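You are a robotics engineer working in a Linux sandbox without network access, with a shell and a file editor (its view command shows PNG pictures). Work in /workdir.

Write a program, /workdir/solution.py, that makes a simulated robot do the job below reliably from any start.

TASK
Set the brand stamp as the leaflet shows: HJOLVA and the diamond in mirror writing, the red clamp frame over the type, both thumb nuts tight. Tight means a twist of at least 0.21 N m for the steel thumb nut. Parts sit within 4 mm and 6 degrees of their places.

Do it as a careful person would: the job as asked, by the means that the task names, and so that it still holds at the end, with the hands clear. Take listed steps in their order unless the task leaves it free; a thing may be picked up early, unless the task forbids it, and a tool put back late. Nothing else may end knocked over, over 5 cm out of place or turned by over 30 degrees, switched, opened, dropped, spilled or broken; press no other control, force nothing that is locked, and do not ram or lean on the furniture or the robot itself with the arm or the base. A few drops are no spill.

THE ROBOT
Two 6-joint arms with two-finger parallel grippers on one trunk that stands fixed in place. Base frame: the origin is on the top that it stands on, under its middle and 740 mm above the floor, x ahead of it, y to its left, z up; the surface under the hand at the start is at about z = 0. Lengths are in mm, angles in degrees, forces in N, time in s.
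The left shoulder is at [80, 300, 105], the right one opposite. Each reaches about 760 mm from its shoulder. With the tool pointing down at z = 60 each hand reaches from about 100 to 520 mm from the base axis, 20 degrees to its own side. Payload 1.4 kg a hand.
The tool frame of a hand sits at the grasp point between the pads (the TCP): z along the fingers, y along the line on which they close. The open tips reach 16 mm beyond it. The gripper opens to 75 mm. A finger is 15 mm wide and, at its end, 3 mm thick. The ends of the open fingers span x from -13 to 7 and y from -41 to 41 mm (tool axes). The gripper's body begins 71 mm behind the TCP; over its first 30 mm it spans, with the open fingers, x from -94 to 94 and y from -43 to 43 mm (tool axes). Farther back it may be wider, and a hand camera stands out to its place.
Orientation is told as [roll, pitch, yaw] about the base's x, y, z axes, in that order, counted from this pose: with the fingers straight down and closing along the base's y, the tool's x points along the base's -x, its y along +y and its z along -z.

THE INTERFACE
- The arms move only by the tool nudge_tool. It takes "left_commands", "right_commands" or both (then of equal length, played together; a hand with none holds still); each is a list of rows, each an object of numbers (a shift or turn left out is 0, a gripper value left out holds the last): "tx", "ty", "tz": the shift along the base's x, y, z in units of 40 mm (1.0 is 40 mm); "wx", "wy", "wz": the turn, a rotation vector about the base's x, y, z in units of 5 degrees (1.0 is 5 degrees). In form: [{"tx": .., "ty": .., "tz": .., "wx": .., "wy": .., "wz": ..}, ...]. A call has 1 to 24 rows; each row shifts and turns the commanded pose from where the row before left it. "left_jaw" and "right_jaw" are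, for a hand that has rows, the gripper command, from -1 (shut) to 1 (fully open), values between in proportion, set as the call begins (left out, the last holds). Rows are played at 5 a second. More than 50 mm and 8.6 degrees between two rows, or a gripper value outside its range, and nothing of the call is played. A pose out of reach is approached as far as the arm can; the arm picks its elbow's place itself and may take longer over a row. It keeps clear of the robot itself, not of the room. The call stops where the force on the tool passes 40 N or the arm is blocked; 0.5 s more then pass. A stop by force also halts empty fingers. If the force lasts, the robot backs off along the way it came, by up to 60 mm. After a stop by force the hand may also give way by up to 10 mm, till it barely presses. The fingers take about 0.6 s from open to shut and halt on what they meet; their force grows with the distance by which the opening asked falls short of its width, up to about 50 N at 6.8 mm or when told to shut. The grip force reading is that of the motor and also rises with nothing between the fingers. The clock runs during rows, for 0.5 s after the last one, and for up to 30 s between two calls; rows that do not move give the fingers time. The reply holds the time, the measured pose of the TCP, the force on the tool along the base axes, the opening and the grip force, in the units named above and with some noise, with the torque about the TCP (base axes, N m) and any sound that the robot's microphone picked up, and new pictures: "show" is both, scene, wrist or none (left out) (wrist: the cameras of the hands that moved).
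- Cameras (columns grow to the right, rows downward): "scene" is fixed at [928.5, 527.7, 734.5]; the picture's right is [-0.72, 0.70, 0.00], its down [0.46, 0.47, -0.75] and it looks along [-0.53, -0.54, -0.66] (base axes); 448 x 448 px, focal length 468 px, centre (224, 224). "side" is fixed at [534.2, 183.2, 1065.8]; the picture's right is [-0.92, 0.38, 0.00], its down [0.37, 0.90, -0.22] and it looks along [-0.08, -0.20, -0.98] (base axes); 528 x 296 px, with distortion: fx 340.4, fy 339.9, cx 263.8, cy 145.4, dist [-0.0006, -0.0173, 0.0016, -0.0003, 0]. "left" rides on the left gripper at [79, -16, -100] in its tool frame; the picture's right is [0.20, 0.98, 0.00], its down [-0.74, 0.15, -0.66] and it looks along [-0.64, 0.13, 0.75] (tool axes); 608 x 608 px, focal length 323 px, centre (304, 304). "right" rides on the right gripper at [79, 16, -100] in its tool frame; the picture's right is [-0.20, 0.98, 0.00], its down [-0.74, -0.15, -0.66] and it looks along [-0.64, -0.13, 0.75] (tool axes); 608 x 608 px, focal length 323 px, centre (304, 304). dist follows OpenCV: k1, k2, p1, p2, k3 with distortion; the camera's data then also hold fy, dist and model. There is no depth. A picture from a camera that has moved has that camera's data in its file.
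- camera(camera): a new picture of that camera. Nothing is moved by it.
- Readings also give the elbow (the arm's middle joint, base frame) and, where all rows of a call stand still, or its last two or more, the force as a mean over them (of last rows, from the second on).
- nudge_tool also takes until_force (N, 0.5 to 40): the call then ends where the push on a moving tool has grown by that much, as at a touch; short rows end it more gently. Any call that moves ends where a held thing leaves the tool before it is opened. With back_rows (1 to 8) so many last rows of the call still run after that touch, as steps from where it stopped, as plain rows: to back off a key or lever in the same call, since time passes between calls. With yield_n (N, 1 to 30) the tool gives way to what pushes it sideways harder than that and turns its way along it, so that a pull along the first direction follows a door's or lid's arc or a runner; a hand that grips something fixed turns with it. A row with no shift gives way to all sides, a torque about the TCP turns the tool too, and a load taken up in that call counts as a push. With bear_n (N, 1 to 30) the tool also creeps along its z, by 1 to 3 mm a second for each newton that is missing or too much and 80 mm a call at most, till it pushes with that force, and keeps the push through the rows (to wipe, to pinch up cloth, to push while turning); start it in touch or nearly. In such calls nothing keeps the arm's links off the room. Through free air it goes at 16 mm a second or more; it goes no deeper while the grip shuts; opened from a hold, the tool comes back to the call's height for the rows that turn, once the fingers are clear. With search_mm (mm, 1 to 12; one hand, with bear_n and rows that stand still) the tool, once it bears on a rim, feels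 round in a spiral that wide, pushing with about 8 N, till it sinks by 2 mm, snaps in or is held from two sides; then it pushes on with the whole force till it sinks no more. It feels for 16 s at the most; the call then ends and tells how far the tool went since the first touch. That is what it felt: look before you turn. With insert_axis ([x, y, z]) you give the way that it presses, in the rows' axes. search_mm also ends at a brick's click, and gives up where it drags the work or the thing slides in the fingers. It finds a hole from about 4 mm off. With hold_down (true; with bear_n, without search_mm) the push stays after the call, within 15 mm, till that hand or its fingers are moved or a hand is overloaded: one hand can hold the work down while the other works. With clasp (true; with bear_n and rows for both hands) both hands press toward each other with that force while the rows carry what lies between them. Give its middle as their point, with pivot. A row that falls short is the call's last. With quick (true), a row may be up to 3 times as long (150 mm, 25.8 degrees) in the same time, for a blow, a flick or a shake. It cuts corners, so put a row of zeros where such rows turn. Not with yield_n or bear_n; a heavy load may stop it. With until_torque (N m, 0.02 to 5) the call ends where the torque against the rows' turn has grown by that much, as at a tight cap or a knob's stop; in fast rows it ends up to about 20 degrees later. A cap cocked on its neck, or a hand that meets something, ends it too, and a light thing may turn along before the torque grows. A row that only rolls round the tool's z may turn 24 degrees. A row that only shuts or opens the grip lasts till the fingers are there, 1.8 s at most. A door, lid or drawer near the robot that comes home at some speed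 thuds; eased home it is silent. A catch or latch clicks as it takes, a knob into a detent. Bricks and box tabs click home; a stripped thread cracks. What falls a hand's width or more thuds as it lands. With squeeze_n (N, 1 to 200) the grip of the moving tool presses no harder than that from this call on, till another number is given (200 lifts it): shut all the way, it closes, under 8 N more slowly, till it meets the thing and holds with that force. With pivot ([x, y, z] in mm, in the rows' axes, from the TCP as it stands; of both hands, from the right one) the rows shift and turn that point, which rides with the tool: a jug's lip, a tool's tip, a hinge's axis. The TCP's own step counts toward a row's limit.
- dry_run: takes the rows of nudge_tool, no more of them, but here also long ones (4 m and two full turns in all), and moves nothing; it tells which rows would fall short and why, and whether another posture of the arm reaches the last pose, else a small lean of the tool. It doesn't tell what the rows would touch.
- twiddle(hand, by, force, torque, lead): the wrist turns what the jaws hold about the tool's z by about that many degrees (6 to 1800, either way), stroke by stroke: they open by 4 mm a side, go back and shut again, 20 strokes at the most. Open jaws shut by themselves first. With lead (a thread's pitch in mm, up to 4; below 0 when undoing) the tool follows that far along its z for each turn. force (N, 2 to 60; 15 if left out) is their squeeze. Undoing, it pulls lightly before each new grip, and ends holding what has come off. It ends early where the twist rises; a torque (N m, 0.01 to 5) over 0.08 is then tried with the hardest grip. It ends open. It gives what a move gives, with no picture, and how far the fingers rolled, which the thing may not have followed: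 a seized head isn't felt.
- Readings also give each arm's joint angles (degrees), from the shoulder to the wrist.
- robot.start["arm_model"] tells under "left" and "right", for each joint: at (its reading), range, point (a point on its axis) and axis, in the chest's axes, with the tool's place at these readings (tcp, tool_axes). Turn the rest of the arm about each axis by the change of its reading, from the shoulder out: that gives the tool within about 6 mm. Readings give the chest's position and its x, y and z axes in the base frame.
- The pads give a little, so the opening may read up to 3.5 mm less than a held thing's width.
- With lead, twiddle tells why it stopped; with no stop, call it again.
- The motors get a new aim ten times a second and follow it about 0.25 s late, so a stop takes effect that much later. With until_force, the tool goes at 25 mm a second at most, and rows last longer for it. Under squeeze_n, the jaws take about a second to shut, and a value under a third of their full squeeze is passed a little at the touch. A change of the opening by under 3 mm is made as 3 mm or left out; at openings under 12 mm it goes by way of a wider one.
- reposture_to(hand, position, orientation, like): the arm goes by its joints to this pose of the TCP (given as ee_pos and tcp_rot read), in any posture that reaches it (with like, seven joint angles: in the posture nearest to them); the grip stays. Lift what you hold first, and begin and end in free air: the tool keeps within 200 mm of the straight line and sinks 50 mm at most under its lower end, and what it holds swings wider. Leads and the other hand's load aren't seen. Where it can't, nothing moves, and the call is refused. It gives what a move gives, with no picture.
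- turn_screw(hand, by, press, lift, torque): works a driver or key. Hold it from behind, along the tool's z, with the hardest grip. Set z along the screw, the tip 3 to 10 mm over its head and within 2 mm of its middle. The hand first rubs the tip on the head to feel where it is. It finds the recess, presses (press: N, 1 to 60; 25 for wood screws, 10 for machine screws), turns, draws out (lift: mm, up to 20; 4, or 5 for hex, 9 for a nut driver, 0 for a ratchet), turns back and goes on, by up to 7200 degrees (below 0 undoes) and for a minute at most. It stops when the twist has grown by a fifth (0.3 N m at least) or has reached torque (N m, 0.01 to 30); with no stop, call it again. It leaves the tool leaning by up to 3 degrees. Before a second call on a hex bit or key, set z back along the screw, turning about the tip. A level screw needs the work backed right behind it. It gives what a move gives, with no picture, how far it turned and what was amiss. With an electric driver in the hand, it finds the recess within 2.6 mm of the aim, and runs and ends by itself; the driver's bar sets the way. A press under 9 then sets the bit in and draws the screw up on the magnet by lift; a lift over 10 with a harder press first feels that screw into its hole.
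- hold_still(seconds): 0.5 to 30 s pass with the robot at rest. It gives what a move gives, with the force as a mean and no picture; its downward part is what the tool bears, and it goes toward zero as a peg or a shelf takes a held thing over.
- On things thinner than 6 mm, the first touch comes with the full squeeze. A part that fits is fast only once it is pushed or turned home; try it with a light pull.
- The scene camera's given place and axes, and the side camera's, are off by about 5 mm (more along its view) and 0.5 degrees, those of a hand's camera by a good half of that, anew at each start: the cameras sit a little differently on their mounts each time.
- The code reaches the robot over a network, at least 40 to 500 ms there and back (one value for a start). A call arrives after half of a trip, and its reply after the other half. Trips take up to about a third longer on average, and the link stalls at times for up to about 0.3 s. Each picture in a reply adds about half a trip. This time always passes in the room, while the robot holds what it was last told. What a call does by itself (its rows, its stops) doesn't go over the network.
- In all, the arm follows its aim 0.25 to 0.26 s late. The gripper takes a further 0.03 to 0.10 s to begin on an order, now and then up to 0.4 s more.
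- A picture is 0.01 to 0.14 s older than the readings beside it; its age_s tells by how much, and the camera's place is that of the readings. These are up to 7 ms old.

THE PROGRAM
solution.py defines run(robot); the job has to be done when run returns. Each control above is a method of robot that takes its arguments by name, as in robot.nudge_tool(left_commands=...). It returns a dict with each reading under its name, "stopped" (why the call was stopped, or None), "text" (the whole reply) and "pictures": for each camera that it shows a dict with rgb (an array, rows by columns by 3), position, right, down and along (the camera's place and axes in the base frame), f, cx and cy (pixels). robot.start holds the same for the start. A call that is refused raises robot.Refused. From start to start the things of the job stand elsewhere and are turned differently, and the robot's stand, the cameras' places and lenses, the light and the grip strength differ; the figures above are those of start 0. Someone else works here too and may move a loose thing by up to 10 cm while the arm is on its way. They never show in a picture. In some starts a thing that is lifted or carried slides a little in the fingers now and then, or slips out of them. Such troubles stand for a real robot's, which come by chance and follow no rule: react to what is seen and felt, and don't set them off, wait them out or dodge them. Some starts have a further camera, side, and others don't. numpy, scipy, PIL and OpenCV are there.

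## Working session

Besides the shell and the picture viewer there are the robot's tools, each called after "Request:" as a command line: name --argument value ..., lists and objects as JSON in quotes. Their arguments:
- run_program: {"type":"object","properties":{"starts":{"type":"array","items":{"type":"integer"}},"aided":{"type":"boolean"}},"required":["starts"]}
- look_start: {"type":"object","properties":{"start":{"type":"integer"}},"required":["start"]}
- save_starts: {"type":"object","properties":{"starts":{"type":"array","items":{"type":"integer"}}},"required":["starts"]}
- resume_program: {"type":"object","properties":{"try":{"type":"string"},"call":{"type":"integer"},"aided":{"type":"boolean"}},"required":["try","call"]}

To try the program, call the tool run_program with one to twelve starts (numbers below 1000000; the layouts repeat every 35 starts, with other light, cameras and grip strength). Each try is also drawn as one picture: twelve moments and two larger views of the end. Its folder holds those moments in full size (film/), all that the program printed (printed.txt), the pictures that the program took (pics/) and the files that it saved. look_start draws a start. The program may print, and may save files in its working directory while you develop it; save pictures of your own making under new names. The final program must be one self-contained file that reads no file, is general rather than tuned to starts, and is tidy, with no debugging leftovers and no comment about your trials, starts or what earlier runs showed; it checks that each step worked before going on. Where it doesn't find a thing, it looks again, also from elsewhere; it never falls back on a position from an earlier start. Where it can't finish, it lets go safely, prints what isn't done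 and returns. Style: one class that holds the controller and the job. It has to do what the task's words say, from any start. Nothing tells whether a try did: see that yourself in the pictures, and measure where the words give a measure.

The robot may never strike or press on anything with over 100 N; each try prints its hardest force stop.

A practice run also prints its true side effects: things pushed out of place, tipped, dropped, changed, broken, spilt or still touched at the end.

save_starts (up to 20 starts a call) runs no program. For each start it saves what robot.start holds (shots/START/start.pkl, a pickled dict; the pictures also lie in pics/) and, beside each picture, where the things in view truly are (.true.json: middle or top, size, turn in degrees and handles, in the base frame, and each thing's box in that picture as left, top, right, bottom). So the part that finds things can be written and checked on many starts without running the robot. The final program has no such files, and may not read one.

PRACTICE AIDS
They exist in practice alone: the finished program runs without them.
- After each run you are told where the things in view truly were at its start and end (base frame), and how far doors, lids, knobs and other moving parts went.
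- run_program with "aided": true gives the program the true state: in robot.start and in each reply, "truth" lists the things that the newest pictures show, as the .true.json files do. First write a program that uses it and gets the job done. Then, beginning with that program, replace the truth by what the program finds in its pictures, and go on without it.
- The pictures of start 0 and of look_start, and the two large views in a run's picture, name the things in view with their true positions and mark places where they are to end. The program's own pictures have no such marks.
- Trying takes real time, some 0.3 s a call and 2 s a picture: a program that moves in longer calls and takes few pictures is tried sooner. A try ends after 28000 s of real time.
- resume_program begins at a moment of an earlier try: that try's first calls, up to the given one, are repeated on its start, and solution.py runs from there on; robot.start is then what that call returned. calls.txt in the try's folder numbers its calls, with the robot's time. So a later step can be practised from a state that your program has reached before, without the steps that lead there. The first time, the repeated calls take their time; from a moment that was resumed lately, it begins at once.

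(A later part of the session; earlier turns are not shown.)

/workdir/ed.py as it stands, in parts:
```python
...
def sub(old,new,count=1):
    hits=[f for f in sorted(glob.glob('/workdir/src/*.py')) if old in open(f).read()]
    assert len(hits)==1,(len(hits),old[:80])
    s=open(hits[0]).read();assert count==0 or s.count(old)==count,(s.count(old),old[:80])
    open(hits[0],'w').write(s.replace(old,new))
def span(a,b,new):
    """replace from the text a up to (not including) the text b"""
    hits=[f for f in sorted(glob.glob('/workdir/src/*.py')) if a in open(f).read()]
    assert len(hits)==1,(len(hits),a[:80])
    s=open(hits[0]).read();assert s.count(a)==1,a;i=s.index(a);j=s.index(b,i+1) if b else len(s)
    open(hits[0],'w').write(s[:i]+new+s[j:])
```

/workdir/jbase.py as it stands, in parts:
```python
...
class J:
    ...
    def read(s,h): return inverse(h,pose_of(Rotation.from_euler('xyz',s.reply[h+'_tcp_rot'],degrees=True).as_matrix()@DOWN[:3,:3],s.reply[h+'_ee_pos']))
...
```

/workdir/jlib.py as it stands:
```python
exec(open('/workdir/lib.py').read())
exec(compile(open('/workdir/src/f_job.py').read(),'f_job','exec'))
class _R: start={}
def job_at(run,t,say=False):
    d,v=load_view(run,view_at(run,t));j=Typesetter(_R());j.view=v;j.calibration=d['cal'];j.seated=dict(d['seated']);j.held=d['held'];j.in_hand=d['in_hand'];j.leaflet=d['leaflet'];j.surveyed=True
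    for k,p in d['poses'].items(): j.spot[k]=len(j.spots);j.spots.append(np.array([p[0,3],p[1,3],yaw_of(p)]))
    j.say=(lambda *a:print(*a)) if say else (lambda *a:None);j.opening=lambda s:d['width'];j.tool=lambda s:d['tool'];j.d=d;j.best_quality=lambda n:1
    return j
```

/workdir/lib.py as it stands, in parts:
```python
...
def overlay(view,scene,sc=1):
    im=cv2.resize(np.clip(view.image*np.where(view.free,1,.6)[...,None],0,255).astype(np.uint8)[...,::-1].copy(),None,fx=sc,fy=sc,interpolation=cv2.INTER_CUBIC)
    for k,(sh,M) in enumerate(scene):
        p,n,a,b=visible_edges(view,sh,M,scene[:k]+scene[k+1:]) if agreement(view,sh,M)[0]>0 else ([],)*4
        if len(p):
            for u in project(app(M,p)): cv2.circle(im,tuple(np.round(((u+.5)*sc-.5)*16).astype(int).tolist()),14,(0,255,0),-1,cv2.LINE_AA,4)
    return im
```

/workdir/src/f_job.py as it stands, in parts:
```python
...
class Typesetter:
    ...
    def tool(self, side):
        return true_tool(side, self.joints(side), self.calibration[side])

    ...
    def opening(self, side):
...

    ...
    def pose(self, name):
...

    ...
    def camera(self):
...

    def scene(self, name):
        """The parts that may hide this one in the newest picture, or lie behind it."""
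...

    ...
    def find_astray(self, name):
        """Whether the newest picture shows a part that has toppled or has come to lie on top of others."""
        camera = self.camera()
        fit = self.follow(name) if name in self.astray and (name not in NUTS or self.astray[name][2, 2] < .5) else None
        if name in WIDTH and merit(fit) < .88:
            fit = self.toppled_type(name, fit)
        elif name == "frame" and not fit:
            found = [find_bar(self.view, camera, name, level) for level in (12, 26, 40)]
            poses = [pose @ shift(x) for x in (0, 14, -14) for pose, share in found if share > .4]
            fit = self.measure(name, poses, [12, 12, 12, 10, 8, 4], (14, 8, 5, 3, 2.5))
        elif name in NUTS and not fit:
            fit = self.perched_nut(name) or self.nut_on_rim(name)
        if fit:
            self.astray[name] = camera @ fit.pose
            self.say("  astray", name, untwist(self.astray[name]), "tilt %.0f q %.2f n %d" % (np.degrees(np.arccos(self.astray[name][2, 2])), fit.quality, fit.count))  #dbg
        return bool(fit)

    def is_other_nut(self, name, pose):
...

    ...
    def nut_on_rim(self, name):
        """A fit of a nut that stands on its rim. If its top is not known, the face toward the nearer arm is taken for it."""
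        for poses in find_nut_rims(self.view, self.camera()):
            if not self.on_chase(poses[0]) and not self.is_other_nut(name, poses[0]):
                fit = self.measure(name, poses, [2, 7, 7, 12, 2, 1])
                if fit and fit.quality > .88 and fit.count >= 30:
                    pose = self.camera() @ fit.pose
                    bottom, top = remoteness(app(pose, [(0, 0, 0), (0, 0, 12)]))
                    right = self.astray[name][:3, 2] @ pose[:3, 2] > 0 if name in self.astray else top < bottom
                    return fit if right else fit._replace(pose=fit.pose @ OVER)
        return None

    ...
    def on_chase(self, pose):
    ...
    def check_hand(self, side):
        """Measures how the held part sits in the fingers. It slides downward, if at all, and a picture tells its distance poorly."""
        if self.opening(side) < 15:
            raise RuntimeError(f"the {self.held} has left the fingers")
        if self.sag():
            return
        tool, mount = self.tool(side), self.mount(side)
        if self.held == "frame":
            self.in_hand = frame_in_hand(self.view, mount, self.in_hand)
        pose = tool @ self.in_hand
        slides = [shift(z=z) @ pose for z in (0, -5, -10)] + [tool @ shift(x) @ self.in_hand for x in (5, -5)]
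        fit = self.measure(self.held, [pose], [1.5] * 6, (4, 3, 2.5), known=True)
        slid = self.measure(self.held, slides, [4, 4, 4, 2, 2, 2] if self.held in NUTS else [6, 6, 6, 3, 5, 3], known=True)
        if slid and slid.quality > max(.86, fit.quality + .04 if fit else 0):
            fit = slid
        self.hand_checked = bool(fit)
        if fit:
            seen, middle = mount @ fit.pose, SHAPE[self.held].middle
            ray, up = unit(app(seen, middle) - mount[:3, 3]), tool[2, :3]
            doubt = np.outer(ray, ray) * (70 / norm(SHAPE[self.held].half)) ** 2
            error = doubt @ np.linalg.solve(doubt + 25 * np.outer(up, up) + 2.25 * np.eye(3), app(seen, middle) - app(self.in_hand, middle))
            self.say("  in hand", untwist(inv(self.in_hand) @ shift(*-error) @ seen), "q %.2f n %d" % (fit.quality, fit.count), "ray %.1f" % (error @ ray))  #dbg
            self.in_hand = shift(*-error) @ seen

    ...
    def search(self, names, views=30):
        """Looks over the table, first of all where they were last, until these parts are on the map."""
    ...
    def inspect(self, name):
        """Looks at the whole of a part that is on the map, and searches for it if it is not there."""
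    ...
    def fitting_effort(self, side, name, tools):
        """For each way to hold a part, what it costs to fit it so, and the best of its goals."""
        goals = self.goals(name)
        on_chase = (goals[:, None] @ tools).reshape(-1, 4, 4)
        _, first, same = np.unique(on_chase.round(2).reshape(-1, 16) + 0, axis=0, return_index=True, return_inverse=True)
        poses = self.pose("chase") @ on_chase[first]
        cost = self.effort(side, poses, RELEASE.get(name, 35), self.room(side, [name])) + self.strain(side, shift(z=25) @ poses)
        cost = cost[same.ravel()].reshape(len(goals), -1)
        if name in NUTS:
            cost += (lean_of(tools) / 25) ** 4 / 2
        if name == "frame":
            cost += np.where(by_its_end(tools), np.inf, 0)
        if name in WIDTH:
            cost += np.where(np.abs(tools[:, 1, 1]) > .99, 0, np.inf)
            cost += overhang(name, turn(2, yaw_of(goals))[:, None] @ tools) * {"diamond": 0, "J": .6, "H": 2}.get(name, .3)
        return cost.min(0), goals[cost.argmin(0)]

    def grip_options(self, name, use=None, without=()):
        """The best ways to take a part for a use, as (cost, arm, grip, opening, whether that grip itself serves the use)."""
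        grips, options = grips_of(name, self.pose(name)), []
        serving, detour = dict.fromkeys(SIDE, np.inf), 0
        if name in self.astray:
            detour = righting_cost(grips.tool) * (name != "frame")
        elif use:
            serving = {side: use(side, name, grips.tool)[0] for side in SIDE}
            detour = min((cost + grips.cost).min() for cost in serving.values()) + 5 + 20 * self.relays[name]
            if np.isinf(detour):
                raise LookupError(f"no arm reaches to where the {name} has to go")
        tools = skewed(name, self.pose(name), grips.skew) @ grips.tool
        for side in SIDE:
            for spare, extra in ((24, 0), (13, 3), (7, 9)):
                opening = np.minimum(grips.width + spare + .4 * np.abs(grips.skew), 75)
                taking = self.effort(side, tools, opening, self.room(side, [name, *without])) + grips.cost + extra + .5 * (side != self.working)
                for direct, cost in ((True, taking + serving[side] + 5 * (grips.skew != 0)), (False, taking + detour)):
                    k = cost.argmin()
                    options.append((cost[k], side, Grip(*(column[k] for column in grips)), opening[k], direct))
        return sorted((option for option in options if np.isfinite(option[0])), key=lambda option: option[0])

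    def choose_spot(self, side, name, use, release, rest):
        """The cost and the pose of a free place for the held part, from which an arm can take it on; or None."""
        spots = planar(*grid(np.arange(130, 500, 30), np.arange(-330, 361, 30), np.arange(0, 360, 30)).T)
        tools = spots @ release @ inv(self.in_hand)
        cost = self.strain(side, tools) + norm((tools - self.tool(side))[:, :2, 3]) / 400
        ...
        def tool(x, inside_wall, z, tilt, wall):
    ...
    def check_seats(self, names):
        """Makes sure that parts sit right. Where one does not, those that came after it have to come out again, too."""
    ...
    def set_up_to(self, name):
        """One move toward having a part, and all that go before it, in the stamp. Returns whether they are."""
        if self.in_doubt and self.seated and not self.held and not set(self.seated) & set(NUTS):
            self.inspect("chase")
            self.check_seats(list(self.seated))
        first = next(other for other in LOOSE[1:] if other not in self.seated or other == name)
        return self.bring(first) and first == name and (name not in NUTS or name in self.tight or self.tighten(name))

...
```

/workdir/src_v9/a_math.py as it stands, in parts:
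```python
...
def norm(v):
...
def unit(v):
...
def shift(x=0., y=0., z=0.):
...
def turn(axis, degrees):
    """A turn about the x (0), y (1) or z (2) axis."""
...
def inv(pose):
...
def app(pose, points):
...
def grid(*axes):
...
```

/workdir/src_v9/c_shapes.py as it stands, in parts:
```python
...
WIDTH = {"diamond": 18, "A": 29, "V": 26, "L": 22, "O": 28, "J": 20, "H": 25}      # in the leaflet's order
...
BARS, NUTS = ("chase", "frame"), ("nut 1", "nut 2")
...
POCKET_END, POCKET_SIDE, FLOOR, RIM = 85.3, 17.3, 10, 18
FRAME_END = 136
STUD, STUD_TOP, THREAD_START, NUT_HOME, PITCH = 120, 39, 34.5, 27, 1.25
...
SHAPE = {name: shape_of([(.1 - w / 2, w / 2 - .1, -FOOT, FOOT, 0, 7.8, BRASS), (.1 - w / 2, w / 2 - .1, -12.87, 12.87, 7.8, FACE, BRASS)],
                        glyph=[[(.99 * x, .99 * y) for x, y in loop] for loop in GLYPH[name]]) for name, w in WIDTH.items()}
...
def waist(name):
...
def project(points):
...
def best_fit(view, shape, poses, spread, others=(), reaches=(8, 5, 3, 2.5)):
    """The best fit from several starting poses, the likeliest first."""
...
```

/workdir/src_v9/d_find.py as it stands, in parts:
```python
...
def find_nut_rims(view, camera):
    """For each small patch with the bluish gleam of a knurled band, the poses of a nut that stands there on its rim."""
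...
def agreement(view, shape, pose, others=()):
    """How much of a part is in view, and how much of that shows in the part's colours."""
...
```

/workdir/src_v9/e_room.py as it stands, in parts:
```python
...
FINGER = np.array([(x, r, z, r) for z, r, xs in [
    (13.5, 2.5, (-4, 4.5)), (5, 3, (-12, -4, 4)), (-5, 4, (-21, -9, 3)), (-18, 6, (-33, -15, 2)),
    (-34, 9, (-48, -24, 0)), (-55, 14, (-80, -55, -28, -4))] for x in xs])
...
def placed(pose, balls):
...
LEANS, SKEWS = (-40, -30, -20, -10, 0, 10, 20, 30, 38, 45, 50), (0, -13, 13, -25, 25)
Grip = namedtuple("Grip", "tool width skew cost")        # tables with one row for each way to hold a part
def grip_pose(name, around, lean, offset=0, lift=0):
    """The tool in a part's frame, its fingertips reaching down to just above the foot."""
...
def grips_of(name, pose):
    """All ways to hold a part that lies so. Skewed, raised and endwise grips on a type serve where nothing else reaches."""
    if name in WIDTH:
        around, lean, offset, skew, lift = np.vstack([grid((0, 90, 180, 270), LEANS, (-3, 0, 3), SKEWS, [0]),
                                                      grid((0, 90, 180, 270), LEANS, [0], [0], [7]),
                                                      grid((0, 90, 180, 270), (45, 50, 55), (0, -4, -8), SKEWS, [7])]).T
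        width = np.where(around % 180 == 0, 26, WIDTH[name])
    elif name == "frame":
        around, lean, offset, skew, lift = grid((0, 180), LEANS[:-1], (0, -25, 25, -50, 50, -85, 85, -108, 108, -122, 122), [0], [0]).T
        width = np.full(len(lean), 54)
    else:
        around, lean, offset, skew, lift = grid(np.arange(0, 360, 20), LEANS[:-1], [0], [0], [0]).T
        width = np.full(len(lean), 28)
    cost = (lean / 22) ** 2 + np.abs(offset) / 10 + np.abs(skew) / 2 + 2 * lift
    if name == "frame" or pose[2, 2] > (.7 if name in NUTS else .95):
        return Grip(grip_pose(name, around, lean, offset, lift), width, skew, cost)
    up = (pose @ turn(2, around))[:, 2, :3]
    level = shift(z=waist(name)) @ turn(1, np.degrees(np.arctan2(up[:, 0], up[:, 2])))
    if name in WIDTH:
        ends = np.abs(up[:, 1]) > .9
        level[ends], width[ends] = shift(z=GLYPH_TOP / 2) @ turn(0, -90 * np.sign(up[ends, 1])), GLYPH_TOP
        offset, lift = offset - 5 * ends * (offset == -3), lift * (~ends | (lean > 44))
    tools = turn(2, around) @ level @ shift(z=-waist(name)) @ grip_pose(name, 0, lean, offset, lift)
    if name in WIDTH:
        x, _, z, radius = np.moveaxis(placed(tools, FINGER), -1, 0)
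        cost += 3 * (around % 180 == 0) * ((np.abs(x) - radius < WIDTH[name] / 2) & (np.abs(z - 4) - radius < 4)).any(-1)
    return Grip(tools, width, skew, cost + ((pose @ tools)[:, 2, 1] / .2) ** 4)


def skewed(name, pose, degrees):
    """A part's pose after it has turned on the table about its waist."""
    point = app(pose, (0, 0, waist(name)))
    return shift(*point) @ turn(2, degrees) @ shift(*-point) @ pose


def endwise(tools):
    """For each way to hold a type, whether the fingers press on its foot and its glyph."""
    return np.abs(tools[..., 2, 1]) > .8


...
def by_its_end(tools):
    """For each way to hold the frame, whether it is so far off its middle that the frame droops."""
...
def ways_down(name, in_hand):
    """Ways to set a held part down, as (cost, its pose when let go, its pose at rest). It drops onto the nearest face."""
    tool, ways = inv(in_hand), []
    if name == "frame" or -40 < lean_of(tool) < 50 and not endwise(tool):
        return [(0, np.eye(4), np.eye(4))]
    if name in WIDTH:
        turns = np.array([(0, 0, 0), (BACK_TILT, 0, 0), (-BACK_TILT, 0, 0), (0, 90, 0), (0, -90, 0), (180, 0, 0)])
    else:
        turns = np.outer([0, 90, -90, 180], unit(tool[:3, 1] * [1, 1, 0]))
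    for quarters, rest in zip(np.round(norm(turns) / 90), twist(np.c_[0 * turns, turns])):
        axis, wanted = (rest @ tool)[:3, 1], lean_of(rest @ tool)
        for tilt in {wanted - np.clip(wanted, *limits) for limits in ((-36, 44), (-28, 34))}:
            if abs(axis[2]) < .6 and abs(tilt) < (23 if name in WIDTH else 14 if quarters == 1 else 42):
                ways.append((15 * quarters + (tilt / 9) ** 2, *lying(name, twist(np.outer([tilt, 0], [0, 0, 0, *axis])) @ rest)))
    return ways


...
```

View /workdir/v/a.png

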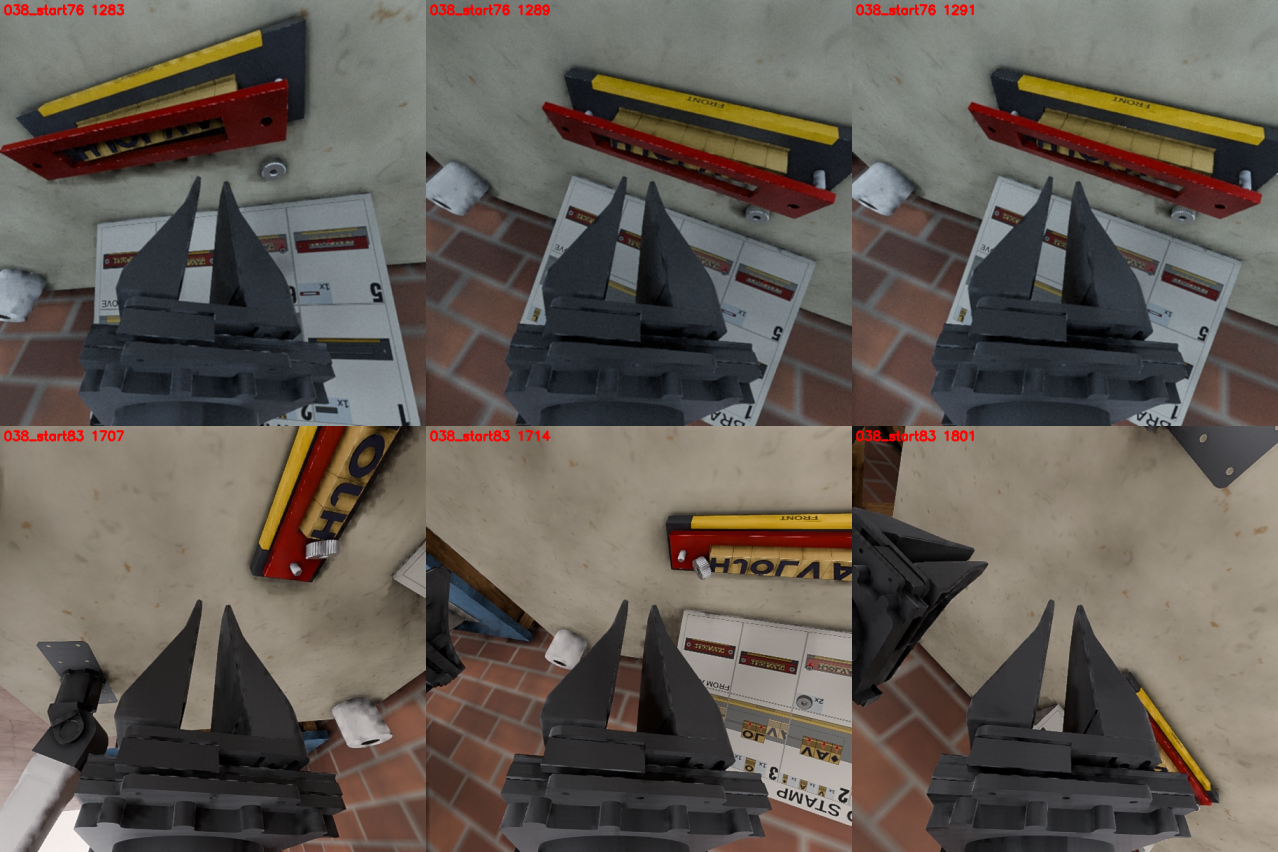

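```bash
cd /workdir; cat src/d_find.py
```

```text
# ---------------------------------------------------------------- finding things in a wrist picture
FINGER_OUTLINE = np.array([(7, 0, 16), (-6, 0, 16), (7, 3, 16), (-6, 3, 16), (7, 9, -12), (-30, 9, -12), (8, 25, -58),
                           (8, 1, -58), (-56, 1, -36), (-94, 1, -56), (-94, 25, -58), (8, 16, -36)], float)
PIXELS = grid(*[np.arange(SIZE)] * 2).reshape(SIZE, SIZE, 2)[..., ::-1]
RAYS = rays_of(PIXELS).astype(np.float32)


def disc(radius):
    return cv2.getStructuringElement(cv2.MORPH_ELLIPSE, (2 * radius + 1,) * 2)


def beside_hand(mount, opening):
    """The pixels that the hand does not cover."""
    finger = FINGER_OUTLINE + [0, opening / 2, 0]
    body = grid((-94, 8), (-max(43, opening / 2 + 25), max(43, opening / 2 + 25)), (-62, -95))
    cover = np.zeros((SIZE, SIZE), np.uint8)
    for points in (finger, finger * [1, -1, 1], body):
        cv2.fillConvexPoly(cover, cv2.convexHull(project(app(inv(mount), points)).round().astype(np.int32)), 1)
    return np.maximum.accumulate(cover * (PIXELS[..., 1] > 430), 0) + cv2.dilate(cover, disc(7)) == 0


def beside_balls(camera, balls):
    centres = app(inv(camera), balls[:, :3])
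    edge = np.sqrt(np.maximum(norm(centres) ** 2 - (balls[:, 3] + 10) ** 2, 0))
    cover = (unit(RAYS[2::4, 2::4]) @ centres.T > edge).any(-1)
    return cv2.resize(np.uint8(cover), (SIZE, SIZE), interpolation=cv2.INTER_NEAREST) == 0


def beside_leaflet(camera, leaflet):
    eye = inv(leaflet) @ camera
    rays = RAYS @ eye[:3, :3].T.astype(np.float32)
    normal = np.array([0, -np.cos(np.radians(LEAFLET_LEAN)), np.sin(np.radians(LEAFLET_LEAN))])
    t = normal @ ([0, -LEAFLET_FRONT, 0] - eye[:3, 3]) / (rays @ normal + 1e-9)
    x, z = (eye[k, 3] + t * rays[..., k] for k in (0, 2))
    return ~((t > 0) & (np.abs(x) < LEAFLET_HALF + 5) & (z > 4) & (z < LEAFLET_TOP + 15))


def on_plane(camera, pixels, z):
    rays = rays_of(pixels) @ camera[:3, :3].T
    return camera[:3, 3] + rays * (z - camera[2, 3]) / np.minimum(rays[..., 2:], -1e-3)


def balanced(rgb, camera, free):
    """The picture with the table's colour turned into the standard grey."""
    spots = on_plane(camera, PIXELS[4::8, 4::8], 0)
    table = free[4::8, 4::8] & (np.abs(spots[..., 0] - 280) < 400) & (np.abs(spots[..., 1]) < 520)
    samples = rgb[4::8, 4::8][table if table.sum() > 150 else free[4::8, 4::8]].astype(float)
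    samples = samples[samples.min(1) >= .75 * np.percentile(samples.min(1), 80)]
    return cv2.GaussianBlur(rgb.astype(np.float32), (0, 0), .6) * (COLOUR[TABLE] / (np.median(samples, 0) + 1)).astype(np.float32)


def tints(image):
    """How warm and how red each pixel is, whatever its brightness, and its brightness."""
    r, g, b = np.moveaxis(image, -1, 0)
    return (r - b) / (r + b + 20), (r - g - .6 * np.maximum(g - b, 0)) / (r + g + 20), (r + g + b) / 3


def ramp(x, low, high):
    return np.clip((x - low) / (high - low), 0, 1)


def evidence(image):
    """From 0 to 1, how much each pixel looks like brass or yellow, like the frame and like the chase."""
    warm, red, light = tints(image)
    red = ramp(red, .12, .22)
    return ramp(warm, .14, .26) * (1 - red), red, np.maximum(ramp(-light, -95, -65), ramp(-warm, .06, .12)) * ramp(-warm, -.1, -.02)


def brassy(image):
    """From 0 to 1, how much each pixel could be brass, also where that is pale with gloss."""
    warm, red, light = tints(image)
    return ramp(warm / np.interp(light, (80, 155), (.14, .042)), .7, 1.3) * ramp(-red, -.2, -.1)


def from_above(view, camera, layers, z, scale, reach):
    """Layers of the picture redrawn on a level plane round the camera, where they are valid, and the corner's place."""
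    corner = camera[:2, 3] - reach
    steps = np.arange(0, 2 * reach, scale)
    seen = app(inv(camera), np.stack(np.broadcast_arrays(corner[0] + steps, corner[1] + steps[:, None], z), -1))
    pixels = project(seen)
    valid = inside(view.free, pixels) & (seen[..., 2] > 25)
    return [lookup(layer, pixels) * valid for layer in layers], valid.astype(np.float32), corner


def peaks(score, least, radius, count):
    y, x = np.nonzero((score >= cv2.dilate(score, disc(radius))) & (score > least))
    return [(x[i], y[i]) for i in np.argsort(-score[y, x])[:count]]


GLYPH_SCALE, GLYPH_HALF, GLYPH_YAWS = 1.25, 15, np.arange(0, 360, 7.5)


def glyph_templates():
    steps = np.arange(-GLYPH_HALF, GLYPH_HALF + 1) * GLYPH_SCALE
    points = (grid(steps, steps)[:, ::-1] @ turn(2, GLYPH_YAWS)[:, :2, :2]).astype(np.float32)
    masks = np.vstack([(np.abs(points) < [w / 2 - .3, 12.7]).all(-1) for w in WIDTH.values()]).astype(np.float32)
    inks = np.vstack([lookup(cv2.GaussianBlur(SHAPE[name].ink.astype(np.float32), (0, 0), 20), points * 20 + 320) for name in WIDTH])
    return unit((np.average(inks, 1, masks)[:, None] - inks) * masks).astype(np.float32), masks


GLYPH_TEMPLATES, GLYPH_MASKS = glyph_templates()


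def find_types(view, camera, z=0):
    """Upright types, told apart by their glyphs: (name, pose) pairs, the best first."""
    layers = [*evidence(view.image)[:2], view.image @ np.float32([1, .5, -.8])]
    reach = min(2 * (camera[2, 3] - z - FACE), 400)
    (brass, red, gold), valid, corner = from_above(view, camera, layers, z + FACE + .8, GLYPH_SCALE, reach)
    ink = ramp(cv2.morphologyEx(gold, cv2.MORPH_BLACKHAT, disc(7)), 35, 80) * ramp(-gold, -60, -25)
    ink *= cv2.dilate(brass, disc(14)) * valid * (1 - red)
    size, found = 2 * GLYPH_HALF + 1, []
    gold, valid = (np.pad(layer, GLYPH_HALF + 7) for layer in (gold, valid))
    for x, y in peaks(cv2.GaussianBlur(ink, (0, 0), 5), .06, 9, 14):
        patches, shown = (np.lib.stride_tricks.sliding_window_view(layer[y:y + size + 14, x:x + size + 14], (size, size))
                          .reshape(-1, size * size) for layer in (gold, valid))
        count = GLYPH_MASKS.sum(1)
        spread = patches ** 2 @ GLYPH_MASKS.T - (patches @ GLYPH_MASKS.T) ** 2 / count
        match = patches @ GLYPH_TEMPLATES.T / np.sqrt(np.maximum(spread, 150 * count)) * (shown @ GLYPH_MASKS.T > .97 * count)
        match = match.reshape(15, 15, len(WIDTH), -1)
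        dy, dx, kind, yaw = np.unravel_index(match.argmax(), match.shape)
        best, second = np.sort(match.max((0, 1, 3)))[:-3:-1]
        if best > .7 and best - second > .06:
            spot = corner + np.array([x + dx - 7, y + dy - 7]) * GLYPH_SCALE
            found.append((best, list(WIDTH)[kind], shift(z=z) @ planar(*spot, GLYPH_YAWS[yaw])))
    return [entry[1:] for entry in sorted(found, key=lambda entry: -entry[0])]


def brass_blobs(view, scene):
    """Patches of brass that no known part accounts for, as (pixel, map of +1 on the patch, -1 beside it, 0 if in doubt)."""
    warm, _, light = tints(view.image)
    known = np.zeros((SIZE, SIZE), np.uint8)
    for shape, pose in scene:
        for box in shape.boxes.reshape(-1, 7):
            corners = app(pose, grid(box[0:2], box[2:4], box[4:6]))
            if box[6] in (BRASS, YELLOW) and corners[:, 2].min() > 10:
                cv2.fillConvexPoly(known, cv2.convexHull(project(corners).round().astype(np.int32)), 1)
    counts = view.free & (cv2.dilate(known, disc(5)) == 0)
    brass = brassy(view.image) * counts
    solid = cv2.morphologyEx(cv2.morphologyEx(np.uint8(brass > .5), cv2.MORPH_OPEN, disc(2)), cv2.MORPH_CLOSE, disc(5))
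    count, labels, stats, middles = cv2.connectedComponentsWithStats(cv2.morphologyEx(solid, cv2.MORPH_OPEN, disc(3)))
    doubt = ~counts | (light < 45) & (warm < 0)
    return [(middles[k], np.float32(np.where(doubt, 0, 2 * brass * cv2.dilate(np.uint8(labels == k), disc(6)) - 1)))
            for k in 1 + np.argsort(-stats[1:, 4])[:6] if stats[k, 4] > 250]


RESTING = (turn(2, np.arange(0, 360, 10))[:, None] @ [np.eye(4), turn(1, 90), turn(0, BACK_TILT), turn(0, 180)]).reshape(-1, 4, 4)
TUMBLED = np.vstack([RESTING, pose_of(Rotation.random(1500, random_state=0).as_matrix(), np.zeros(3))])


def outline_poses(camera, name, pixel, patch, level):
    """Poses of a type, lying anyhow on a level, whose outline covers a patch best; and how well, from 0 to 1."""
    poses = lying(name, TUMBLED)
    heights = level + app(poses, [(0, 0, WAIST)])[:, 0, 2:]
    poses = shift(*on_plane(camera, pixel[None], heights)[:, :2].T, level) @ poses
    scale = 1.6 * FOCAL / app(inv(camera), poses[0, :3, 3] + [0, 0, WAIST])[2]
    patch = cv2.warpAffine(patch, np.c_[np.eye(2) * scale, pixel - 27.5 * scale], (56, 56), flags=cv2.INTER_LINEAR | cv2.WARP_INVERSE_MAP)
    outlines = np.zeros((len(poses), 46, 46), np.uint8)
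    corners = (project(app(inv(camera) @ poses, corners_of(name).reshape(-1, 3))) - pixel) / scale + 22.5
    for outline, boxes in zip(outlines, np.round(16 * corners).astype(np.int32).reshape(-1, 2, 8, 2)):
        for box in boxes:
            cv2.fillConvexPoly(outline, cv2.convexHull(box), 1, shift=4)
    windows = np.lib.stride_tricks.sliding_window_view(patch, (46, 46)).reshape(121, -1)
    score = np.float32(outlines.reshape(len(poses), -1)) @ windows.T / np.maximum(patch, 0).sum()
    best = score.max(1) + .03 * (np.arange(len(poses)) < len(RESTING))
    order = np.union1d(np.argsort(-best)[:6], best[:len(RESTING)].reshape(-1, 4).argmax(0) * 4 + np.arange(4))
    moved = pixel + scale * (np.c_[np.divmod(score[order].argmax(1), 11)][:, ::-1] - 5)
    poses = shift(*(on_plane(camera, moved, heights[order]) - on_plane(camera, pixel[None], heights[order])).T) @ poses[order]
    return (poses[:, None] @ turn(2, [0, 180])).reshape(-1, 4, 4), best.max()


def bar_template(name, yaw, scale):
    """Where the chase or the frame should and should not show its colours, seen from above."""
    steps = np.arange(-155, 156, scale)
    x, y = np.moveaxis(np.stack(np.meshgrid(steps, steps), -1) @ turn(2, yaw)[:2, :2], -1, 0)
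    length, width = SHAPE[name].half[:2]
    body = (np.abs(x) < length) & (np.abs(y) < width)
    ends = ~body & (np.abs(x) < length + 12) & (np.abs(y) < width)
    sides = ~body & (np.abs(x) < length) & (np.abs(y) < width + 8)
    if name == "frame":
        window = (np.abs(x) < 84) & (np.abs(y) < 8)
        return [np.float32(1. * body - 2 * window - 2 * ends - sides)], np.float32(body)
    strip = (np.abs(x) < 110) & (np.abs(y + 35) < 5)
    return [np.float32(1. * (body & ~strip) - ends - .5 * sides), np.float32(4 * strip)], np.float32(body)


def find_bar(view, camera, name, level=0, filled=False):
    """The pose of the frame, or of the empty or filled chase, and the share of it that is in view."""
    brass, red, dark = evidence(view.image)
    dark = np.minimum(dark + filled * (brass + red), 1)
    scale, z = 2.5, level + (2 * SHAPE[name].half[2] if name == "frame" else RIM)
    layers, valid, corner = from_above(view, camera, [red] if name == "frame" else [dark, brass], z, scale, min(2.2 * camera[2, 3], 560))
    count, labels, stats, _ = cv2.connectedComponentsWithStats(cv2.dilate(np.uint8(layers[-1] > .5), disc(1)))
    best = 0, None, 0
    for k in 1 + np.argsort(-stats[1:, 2:4].max(1))[:3]:
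        spots = np.argwhere(labels == k)[:, ::-1]
        middle, sizes, angle = cv2.minAreaRect(spots.astype(np.float32))
        if max(sizes) * scale < 60:
            continue
        angle += 90 * (sizes[1] > sizes[0])
        around = [cv2.getRectSubPix(np.pad(layer, 130), (241, 241), np.round(middle) + 130) for layer in
                  [valid] + [(2 * layer - 1) * valid for layer in layers]]
        for yaw in angle + np.add.outer([0] if name == "frame" else [0, 180], np.arange(-4, 5, 2)).ravel():
            templates, body = bar_template(name, yaw, scale)
            score = sum(cv2.matchTemplate(a, t, cv2.TM_CCORR) for a, t in zip(around[1:], templates)) / sum(np.abs(t).sum() for t in templates)
            _, top, _, (x, y) = cv2.minMaxLoc(score)
            share = (around[0][y:y + len(body), x:x + len(body)] * body).sum() / body.sum()
            if top > max(best[0], .12, .5 * share):
                place = corner + (np.round(middle) + [x, y] - 120 + len(body) // 2) * scale
                best = top, shift(z=level) @ planar(*place, yaw), share
    return best[1:]


def frame_in_hand(view, mount, in_hand):
    """The frame's pose in the tool, slid and tipped until it covers the red best. Its long edges tell little about that."""
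    free = view.free[2::5, 2::5]
    pixels, red = PIXELS[2::5, 2::5][free], evidence(view.image[2::5, 2::5])[1][free]
    for _ in range(3):
        slides = np.arange(-24, 25, 2) * (lean_of(inv(in_hand)) < 42)      # seen end-on, it shows no slide
        poses = [in_hand, *in_hand @ shift(slides), *in_hand @ shift(z=np.arange(-9, 4, 1.5)),
                 *tipped(in_hand, np.arange(-12, 13, 1.5))]
        cover = np.array([(2 * red - 1)[cast([(SHAPE["frame"], inv(mount) @ pose)], pixels)[1] == RED].sum() for pose in poses])
        if cover.max() < cover[0] + .015 * red.sum():
            break
        in_hand = poses[cover.argmax()]
    return in_hand


def find_nuts(view, camera, z=0):
    """Poses of what looks like a disc with a hole, the best first. Steel mirrors the room, so only its edges count."""
    brass, red, _ = evidence(view.image)
    (coloured, *layers), valid, corner = from_above(view, camera, [brass + red, *np.moveaxis(view.image @ TINT_BOOST, -1, 0)],
                                                    z + 12, 1, min(1.8 * camera[2, 3], 400))
    slopes = [cv2.Sobel(layer, -1, 1, 0) + 1j * cv2.Sobel(layer, -1, 0, 1) for layer in layers]
    edges = sum(s * s for s in slopes) / (sum(np.abs(s) ** 2 for s in slopes) + 35 ** 2)
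    y, x = np.mgrid[-17:18, -17:18]

    def ring(layer, radius, width, around=1):
        weights = np.exp(-.5 * ((np.hypot(x, y) - radius) / width) ** 2)
        return cv2.filter2D(layer, -1, np.float32(weights * around / weights.sum()))

    def circle(radius, width):
        angle = 2 * np.arctan2(y, x)
        return ring(np.float32(edges.real), radius, width, np.cos(angle)) + ring(np.float32(edges.imag), radius, width, np.sin(angle))

    score = np.minimum(circle(4.4, .8), 1.5 * circle(13.7, 1)) * (ring(valid, 14, 2) > .99) * (ring(coloured, 10, 4) < .25)
    return [shift(*corner + spot, z) for spot in peaks(score, .33, 12, 3)]


def find_nut_rims(view, camera):
    """For each small patch with the bluish gleam of a knurled band, the poses of a nut that stands there on its rim."""
    (gleam,), valid, corner = from_above(view, camera, [ramp(-tints(view.image)[0], .025, .07)], 20, 2, min(1.5 * camera[2, 3], 300))
    score = (cv2.GaussianBlur(gleam, (0, 0), 3) - 1.5 * cv2.GaussianBlur(gleam, (0, 0), 10)) * cv2.erode(valid, disc(8))
    on_rim = turn(2, np.arange(0, 180, 15)) @ shift(z=14) @ turn(1, 90) @ shift(z=-6)
    return [shift(*corner + 2 * np.array(spot)) @ on_rim for spot in peaks(score, .1, 10, 7)]


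def agreement(view, shape, pose, others=()):
    """How much of a part is in view, and how much of that shows in the part's colours."""
    corners = project(app(pose, shape.middle + shape.half * CUBE))
    low, high = np.clip(corners.min(0), -SIZE, 2 * SIZE), np.clip(corners.max(0), -SIZE, 2 * SIZE)
    pixels = grid(*np.linspace(low, high, 45).T)
    depth, material, _ = cast([(shape, pose)], pixels)
    part = depth < 1e5
    shown = part & inside(view.free, pixels) & (cast(others, pixels)[0] > depth - 1)
    colours = lookup(view.image, pixels[None])[0]
    brass, red, dark = evidence(colours)
    light = colours.mean(1)
    looks = np.choose(material, [0, dark, brass, brassy(colours), red, 1 - brass - red, ramp(-light, -130, -90)])
    return shown.sum() / max(part.sum(), 1), looks[shown].sum() / max(shown.sum(), 1)


# ---------------------------------------------------------------- finding the leaflet
# The darker panels of its print: from and to along its foot, from and to up its slope, and how dark.
PANELS = [(-195, -3, 274, 292, .35), (-193, -103, 181, 203, .7), (-100, 200, 151, 205, .38), (-196, -106, 48, 76, .55),
          (-96, -5, 49, 72, .35), (6, 96, 63, 86, .75), (106, 196, 57, 80, .75)]


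def leaflet_print(step, blur):
    """Points on the leaflet and their brightness."""
    sheet = np.ones((310, 440), np.float32)
    for x0, x1, s0, s1, dark in PANELS:
        sheet[s0:s1, x0 + 220:x1 + 220] -= dark
    spots = grid(np.arange(-203, 204, step), np.arange(12, 292, step * .7))
    x, s = spots.T
    lean = np.radians(LEAFLET_LEAN)
    return (np.c_[x, s * np.sin(lean) - LEAFLET_FRONT, s * np.cos(lean)],
            lookup(cv2.GaussianBlur(sheet, (0, 0), blur), spots[None] + [220, 0])[0])


def leaflet_match(pictures, places, step, blur):
    """For each place (x, y, yaw), how well the print fits pictures given as (rgb, free, camera, focal length)."""
    points, shade = leaflet_print(step, blur)
    total = np.zeros(len(places))
    for rgb, free, camera, focal in pictures:
        light = np.log(rgb.min(-1) + np.float32(25))
        sigma = min(blur * focal / 600, 6)
        light = np.where(free, cv2.GaussianBlur(light * free, (0, 0), sigma) / (cv2.GaussianBlur(np.float32(free), (0, 0), sigma) + 1e-6), 0)
        for i in range(0, len(places), 2000):
            poses = inv(camera) @ planar(*places[i:i + 2000].T)
            seen = app(poses, points).astype(np.float32)
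            pixels = seen[..., :2] / np.maximum(seen[..., 2:], 1) * focal + (len(light) - 1) / 2
            values = cv2.remap(light, np.clip(pixels, -9, 2 * SIZE), None, cv2.INTER_NEAREST)
            eye = inv(poses)[:, :3, 3] - [0, -LEAFLET_FRONT, 0]
            shown = (values > 0) & (unit(eye) @ [0, -.87, .5] > .1)[:, None]
            count = shown.sum(1) + 1e-6
            a, b = ((v - (v * shown).sum(1, keepdims=True) / count[:, None]) * shown for v in (values, shade))
            match = (a * b).sum(1) / np.sqrt(((a * a).sum(1) + .01 * count) * ((b * b).sum(1) + .002 * count + .05))
            total[i:i + 2000] += count / len(points) * (match * np.abs(match) - .08)
    return total


def find_leaflet(pictures, near=None):
    """The leaflet's place (x, y, yaw) and the weight of the evidence for it."""
    if near is None:
        places = grid(np.arange(250, 781, 22), np.arange(-480, 481, 22), np.arange(-180, 180, 7.5))
        facing = -planar(*places.T)[:, :2, 1]
        places = places[(facing * unit([330, 0] - places[:, :2])).sum(1) > .4]
        starts = places[np.argsort(-leaflet_match(pictures, places, 30, 14))[:30]]
    else:
        starts = np.array([near], float)
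    for scale, keep, step, blur in ((1, 6, 20, 9), (.5, 3, 12, 6), (.25, 1, 10, 4), (.12, 1, 10, 4)):
        places = (starts[:, None] + grid(*[np.arange(-2, 3)] * 3) * [8, 8, 2.5] * scale).reshape(-1, 3)
        score = leaflet_match(pictures, places, step, blur)
        starts = places[np.argsort(-score)[:keep]]
    return starts[0], score.max()
```

```bash
cd /workdir; export OMP_NUM_THREADS=1 OPENBLAS_NUM_THREADS=1; cat > p27.py <<'E'
from ed import *
# frame on top of the types
sub('''        if self.in_doubt and self.seated and not self.held and not set(self.seated) & set(NUTS):
            self.inspect("chase")
            self.check_seats(list(self.seated))
''','''        self.search(["frame"])
        if self.in_doubt and self.seated and not (self.held or "frame" in self.astray or set(self.seated) & set(NUTS)):
            self.inspect("chase")
            self.check_seats(list(self.seated))
''')
sub('''            poses = [pose @ shift(x) for x in (0, 14, -14) for pose, share in found if share > .4]
''','''            poses = [pose @ move for move in [*shift([0, 14, -14]), *turn(0, [22, -22])] for pose, share in found if share > .4]
''')
# rail grips and endwise nuts
span('''    if name in WIDTH:
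        around, lean, offset, skew, lift = np.vstack(''','''def skewed(''','''    if name in WIDTH:
        around, lean, offset, skew, lift = np.vstack([grid((0, 90, 180, 270), LEANS, (-3, 0, 3), SKEWS, [0]),
                                                      grid((0, 90, 180, 270), LEANS, [0], [0], [7]),
                                                      grid((0, 90, 180, 270), (45, 50, 55), (0, -4, -8), SKEWS, [7])]).T
        width = np.where(around % 180 == 0, 26, WIDTH[name])
    elif name == "frame":
        around, lean, offset = grid((0, 180), LEANS[:-1], (0, -25, 25, -50, 50, -85, 85, -108, 108, -122, 122)).T
        tools, cost = grip_pose(name, around, lean, offset), (lean / 22) ** 2 + np.abs(offset) / 10
        i = np.abs(offset) < 30
        return Grip(np.vstack([tools, shift(y=RAIL) @ tools[i], shift(y=-RAIL) @ tools[i]]), np.r_[54 + 0 * cost, [13.4] * 2 * i.sum()],
                    np.zeros(len(cost) + 2 * i.sum()), np.r_[cost, cost[i] + 20, cost[i] + 20])
    else:
        around, lean, offset, skew, lift = grid(np.arange(0, 360, 20), LEANS[:-1], [0], [0], [0]).T
        width = np.full(len(lean), 28)
    cost = (lean / 22) ** 2 + np.abs(offset) / 10 + np.abs(skew) / 2 + 2 * lift
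    if pose[2, 2] > (.7 if name in NUTS else .95):
        return Grip(grip_pose(name, around, lean, offset, lift), width, skew, cost)
    up, middle = (pose @ turn(2, around))[:, 2, :3], SHAPE[name].middle[2]
    level = shift(z=waist(name)) @ turn(1, np.degrees(np.arctan2(up[:, 0], up[:, 2])))
    ends = np.abs(up[:, 1]) > .97
    level[ends], width[ends] = shift(z=middle) @ turn(0, -90 * np.sign(up[ends, 1])), 2 * middle
    offset = np.where(ends & (offset == -3), -8, offset)
    tools = turn(2, around) @ level @ shift(z=-waist(name)) @ grip_pose(name, 0, lean, offset, lift)
    if name in WIDTH:
        x, _, z, radius = np.moveaxis(placed(tools, FINGER), -1, 0)
        cost += 3 * (around % 180 == 0) * ((np.abs(x) - radius < WIDTH[name] / 2) & (np.abs(z - 4) - radius < 4)).any(-1)
    return Grip(tools, width, skew, cost + ((pose @ tools)[:, 2, 1] / .2) ** 4)


''')
sub('''    """All ways to hold a part that lies so. Skewed, raised and endwise grips on a type serve where nothing else reaches."""''',
'''    """All ways to hold a part that lies so. Skewed, raised, endwise and one-rail grips serve where nothing else reaches."""''')
sub('''    """For each way to hold a type, whether the fingers press on its foot and its glyph."""''','''    """For each way to hold a part, whether the fingers press on its bottom and its top."""''')
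sub('unit(tool[:3, 1] * [1, 1, 0]))','unit(tool[:3, int(not endwise(tool))] * [1, 1, 0]))')
sub('FRAME_END = 136','FRAME_END, RAIL = 136, 20.3')
sub('cost += np.where(by_its_end(tools), np.inf, 0)','cost += np.where(by_its_end(tools) | (np.abs(tools[:, 1, 3]) > RAIL / 2), np.inf, 0)')
sub('self.opening(side) < 15','self.opening(side) < 9',0)
# nut on its rim on the frame
sub('''def find_nut_rims(view, camera):''','''def find_nut_rims(view, camera, z):''')
sub('''.025, .07)], 20, 2,''','''.025, .07)], z + 20, 2,''')
sub('''[shift(*corner + 2 * np.array(spot)) @ on_rim''','''[shift(*corner + 2 * np.array(spot), z) @ on_rim''')
sub('''        for poses in find_nut_rims(self.view, self.camera()):
            if not self.on_chase(poses[0]) and not self.is_other_nut(name, poses[0]):
''','''        levels = 0, NUT_HOME if "frame" in self.seated else RIM
        for level, poses in [(level, poses) for level in levels for poses in find_nut_rims(self.view, self.camera(), level)]:
            if self.on_chase(shift(*poses[0, :2, 3])) == (level > 0) and not self.is_other_nut(name, poses[0]):
''')
E
python3 p27.py; grep -n "def shift" -A5 src/a_math.py; cat > t84.py <<'E'
exec(open('/workdir/jlib.py').read())
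np.set_printoptions(precision=1,suppress=True,linewidth=170)
for t in (1707,1715,1723,1730,1745,1752,1762,1773,1781,1792,1802):
    j=job_at('038_start83',t,True);print(t,j.find_astray('nut 2'),len(find_nut_rims(j.view,j.camera(),27)),[p[0,:2,3] for p in find_nut_rims(j.view,j.camera(),27)])
for t in (1283,1289,1292,1299,1305,1311,1318):
    j=job_at('038_start76',t,True);print(t,j.find_astray('frame'))
print([t for t in j.d['truth'] if 'frame' in t['name']])
E
python3 t84.py
```

```text
26:def shift(x=0., y=0., z=0.):
27-    return pose_of(np.eye(3), np.stack(np.broadcast_arrays(x, y, z), -1))
28-
29-
30-def turn(axis, degrees):
31-    """A turn about the x (0), y (1) or z (2) axis."""
  no nut 2 q 0.92 n 13 [1.  0.3]
1707 False 4 [array([356.3, -28.5]), array([298.3, -44.5]), array([  66.3, -158.5]), array([356.3,  27.5])]
  no nut 2 q 0.84 n 31 [0.8 0.8]
  no nut 2 q 0.68 n 34 [0.8 0.4]
  no nut 2 q 0.73 n 15 [0.6 0.7]
1715 False 6 [array([351.9, -28.2]), array([285.9, -50.2]), array([357.9,  83.8]), array([331.9, -56.2]), array([353.9,  51.8]), array([353.9,  25.8])]
1723 False 3 [array([353.2, -25.8]), array([291.2, -63.8]), array([333.2, -61.8])]
  no nut 2 q 0.85 n 33 [0.8 0.8]
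  no nut 2 q 0.62 n 26 [1.  0.5]
  no nut 2 q 0.64 n 25 [0.8 0.5]
1730 False 6 [array([353.2, -27. ]), array([363.2, 111. ]), array([359.2,  83. ]), array([355.2,  51. ]), array([359.2, 173. ]), array([333.2, -55. ])]
1745 False 4 [array([377.9, -95.2]), array([403.9, 116.8]), array([327.9, -89.2]), array([399.9,  66.8])]
  no nut 2 q 0.64 n 33 [0.7 0.6]
  no nut 2 q 0.79 n 34 [1.  0.6]
1752 False 5 [array([369.8, 172. ]), array([ 83.8, 178. ]), array([363.8, 110. ]), array([335.8, 164. ]), array([359.8,  84. ])]
1762 False 2 [array([ 363.1, -103.1]), array([ 583.1, -431.1])]
1773 False 0 []
  no nut 2 q 1.00 n 11 [1.  0.9]
  no nut 2 q 0.64 n 50 [1.  0.8]
  no nut 2 q 0.78 n 18 [0.9 0.6]
  no nut 2 q 0.65 n 17 [0.9 0.6]
1781 False 5 [array([357., -27.]), array([379., -61.]), array([319., -51.]), array([357.,  53.]), array([355.,  21.])]
1792 False 5 [array([ 22.8, -55.5]), array([ 18.8, 208.5]), array([ 56.8, 210.5]), array([-19.2,  62.5]), array([ 20.8, 248.5])]
  no nut 2 q 0.79 n 24 [1. 1.]
1802 False 1 [array([  73.7, -217.8])]
  astray frame [385.8  35.8  41.7  14.6  11.9  87.3] tilt 17 q 0.94 n 268
1283 True
  astray frame [384.5  34.7  42.8  15.5  11.8  87.8] tilt 18 q 0.94 n 234
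1289 True
  astray frame [384.6  34.7  42.8  15.5  11.8  87.7] tilt 18 q 0.93 n 234
1292 True
  astray frame [387.5  37.6  39.   14.   11.   87.5] tilt 16 q 0.98 n 170
1299 True
  astray frame [384.8  36.1  44.1  13.3  11.8  87.6] tilt 16 q 0.99 n 151
1305 True
  astray frame [384.8  35.9  44.2  13.3  11.7  87.6] tilt 16 q 0.98 n 163
1311 True
  astray frame [384.9  35.5  42.5  14.9  11.9  87.5] tilt 17 q 0.97 n 268
1318 True
[{'name': 'clamp frame', 'centre': [386.0, 35.0, 48.0], 'size': [272.0, 54.0, 9.0], 'yaw': -92.0, 'tilt': 17, 'foot_top_z': [31.0, 64.0]}]
```

```bash
cd /workdir; export OMP_NUM_THREADS=1 OPENBLAS_NUM_THREADS=1; cat > t84.py <<'E'
exec(open('/workdir/jlib.py').read())
np.set_printoptions(precision=1,suppress=True,linewidth=170)
ims=[]
for t in (1707,1715,1723,1730,1752,1781):
    j=job_at('038_start83',t,False)
    tr=[t for t in j.d['truth'] if 'nut' in t['name'] and t['centre'][1]<0]
    if t==1707: print(tr)
    for poses in find_nut_rims(j.view,j.camera(),27):
        if norm(poses[0,:2,3]-[360,-30])>20: continue
        for spread,P in (([2,7,7,12,2,1],poses),([7,9,9,15,15,1],poses),([7,9,9,15,15,1],(poses[:,None]@shift(z=6)@turn(1,[20,-20])@shift(z=-6)).reshape(-1,4,4))):
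            f=best_fit(j.view,SHAPE['nut 2'],[inv(j.camera())@p for p in P],spread,j.scene('nut 2'),(8,5,3,2.5))
            if f: p=j.camera()@f.pose;print(t,'q %.2f n %d'%(f.quality,f.count),app(p,[0,0,6]),p[:3,2]*10,np.array(agreement(j.view,SHAPE['nut 2'],f.pose,j.scene('nut 2'))))
    im=overlay(j.view,[(SHAPE['nut 2'],f.pose)]);c=project(app(inv(j.camera()),[362,-32,42])).astype(int);im=np.pad(im,((60,60),(60,60),(0,0)))[c[1]:c[1]+120,c[0]:c[0]+120];ims.append(cv2.resize(im,None,fx=3,fy=3,interpolation=cv2.INTER_CUBIC))
cv2.imwrite('v/a.png',np.vstack([np.hstack(ims[:3]),np.hstack(ims[3:])]))
E
rm -f v/a.png; python3 t84.py
```

```text
[{'name': 'steel thumb nut', 'centre': [365.0, -34.0, 42.0], 'size': [28.0, 28.0, 12.0], 'yaw': 127.0, 'tilt': 129, 'foot_top_z': [24.0, 60.0]}]
1707 q 0.88 n 41 [360.2 -26.2  40.9] [8.4 5.4 0.5] [0.8 0.9]
1707 q 0.90 n 29 [361.9 -25.   41.7] [9.3 1.4 3.3] [0.8 0.9]
1707 q 0.97 n 35 [367.7 -35.9  38. ] [-0.7  7.7 -6.3] [1. 1.]
1715 q 0.84 n 31 [358.5 -25.2  40.9] [-4.2  9.1 -0.2] [0.8 0.8]
1715 q 0.84 n 55 [361.4 -31.5  41.1] [ 9.4  3.3 -0.9] [0.9 0.8]
1715 q 0.96 n 24 [367.4 -33.5  40.3] [ 0.   8.4 -5.4] [1. 1.]
1723 q 0.82 n 62 [362.3 -31.3  41.3] [9.  4.4 0.3] [1.  0.9]
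1723 q 0.86 n 42 [365.7 -28.   40.8] [6.2 7.4 2.8] [0.9 0.9]
1723 q 0.88 n 25 [359.5 -28.   40.2] [9.1 1.  3.9] [0.9 0.9]
1730 q 0.85 n 33 [358.8 -25.3  40.9] [-4.3  9.  -0.2] [0.8 0.8]
1730 q 1.00 n 46 [365.5 -35.2  38. ] [-0.9  7.8 -6.2] [1. 1.]
1730 q 0.98 n 50 [365.2 -35.   38.7] [-0.8  7.8 -6.2] [1. 1.]
1781 q 0.84 n 51 [364.8 -29.8  41.1] [7.3 6.8 0.2] [0.9 0.9]
1781 q 0.99 n 67 [363.5 -35.2  36.8] [-0.3  7.8 -6.3] [1. 1.]
1781 q 0.98 n 64 [364.1 -34.4  39.2] [-0.4  7.8 -6.2] [1. 1.]
```

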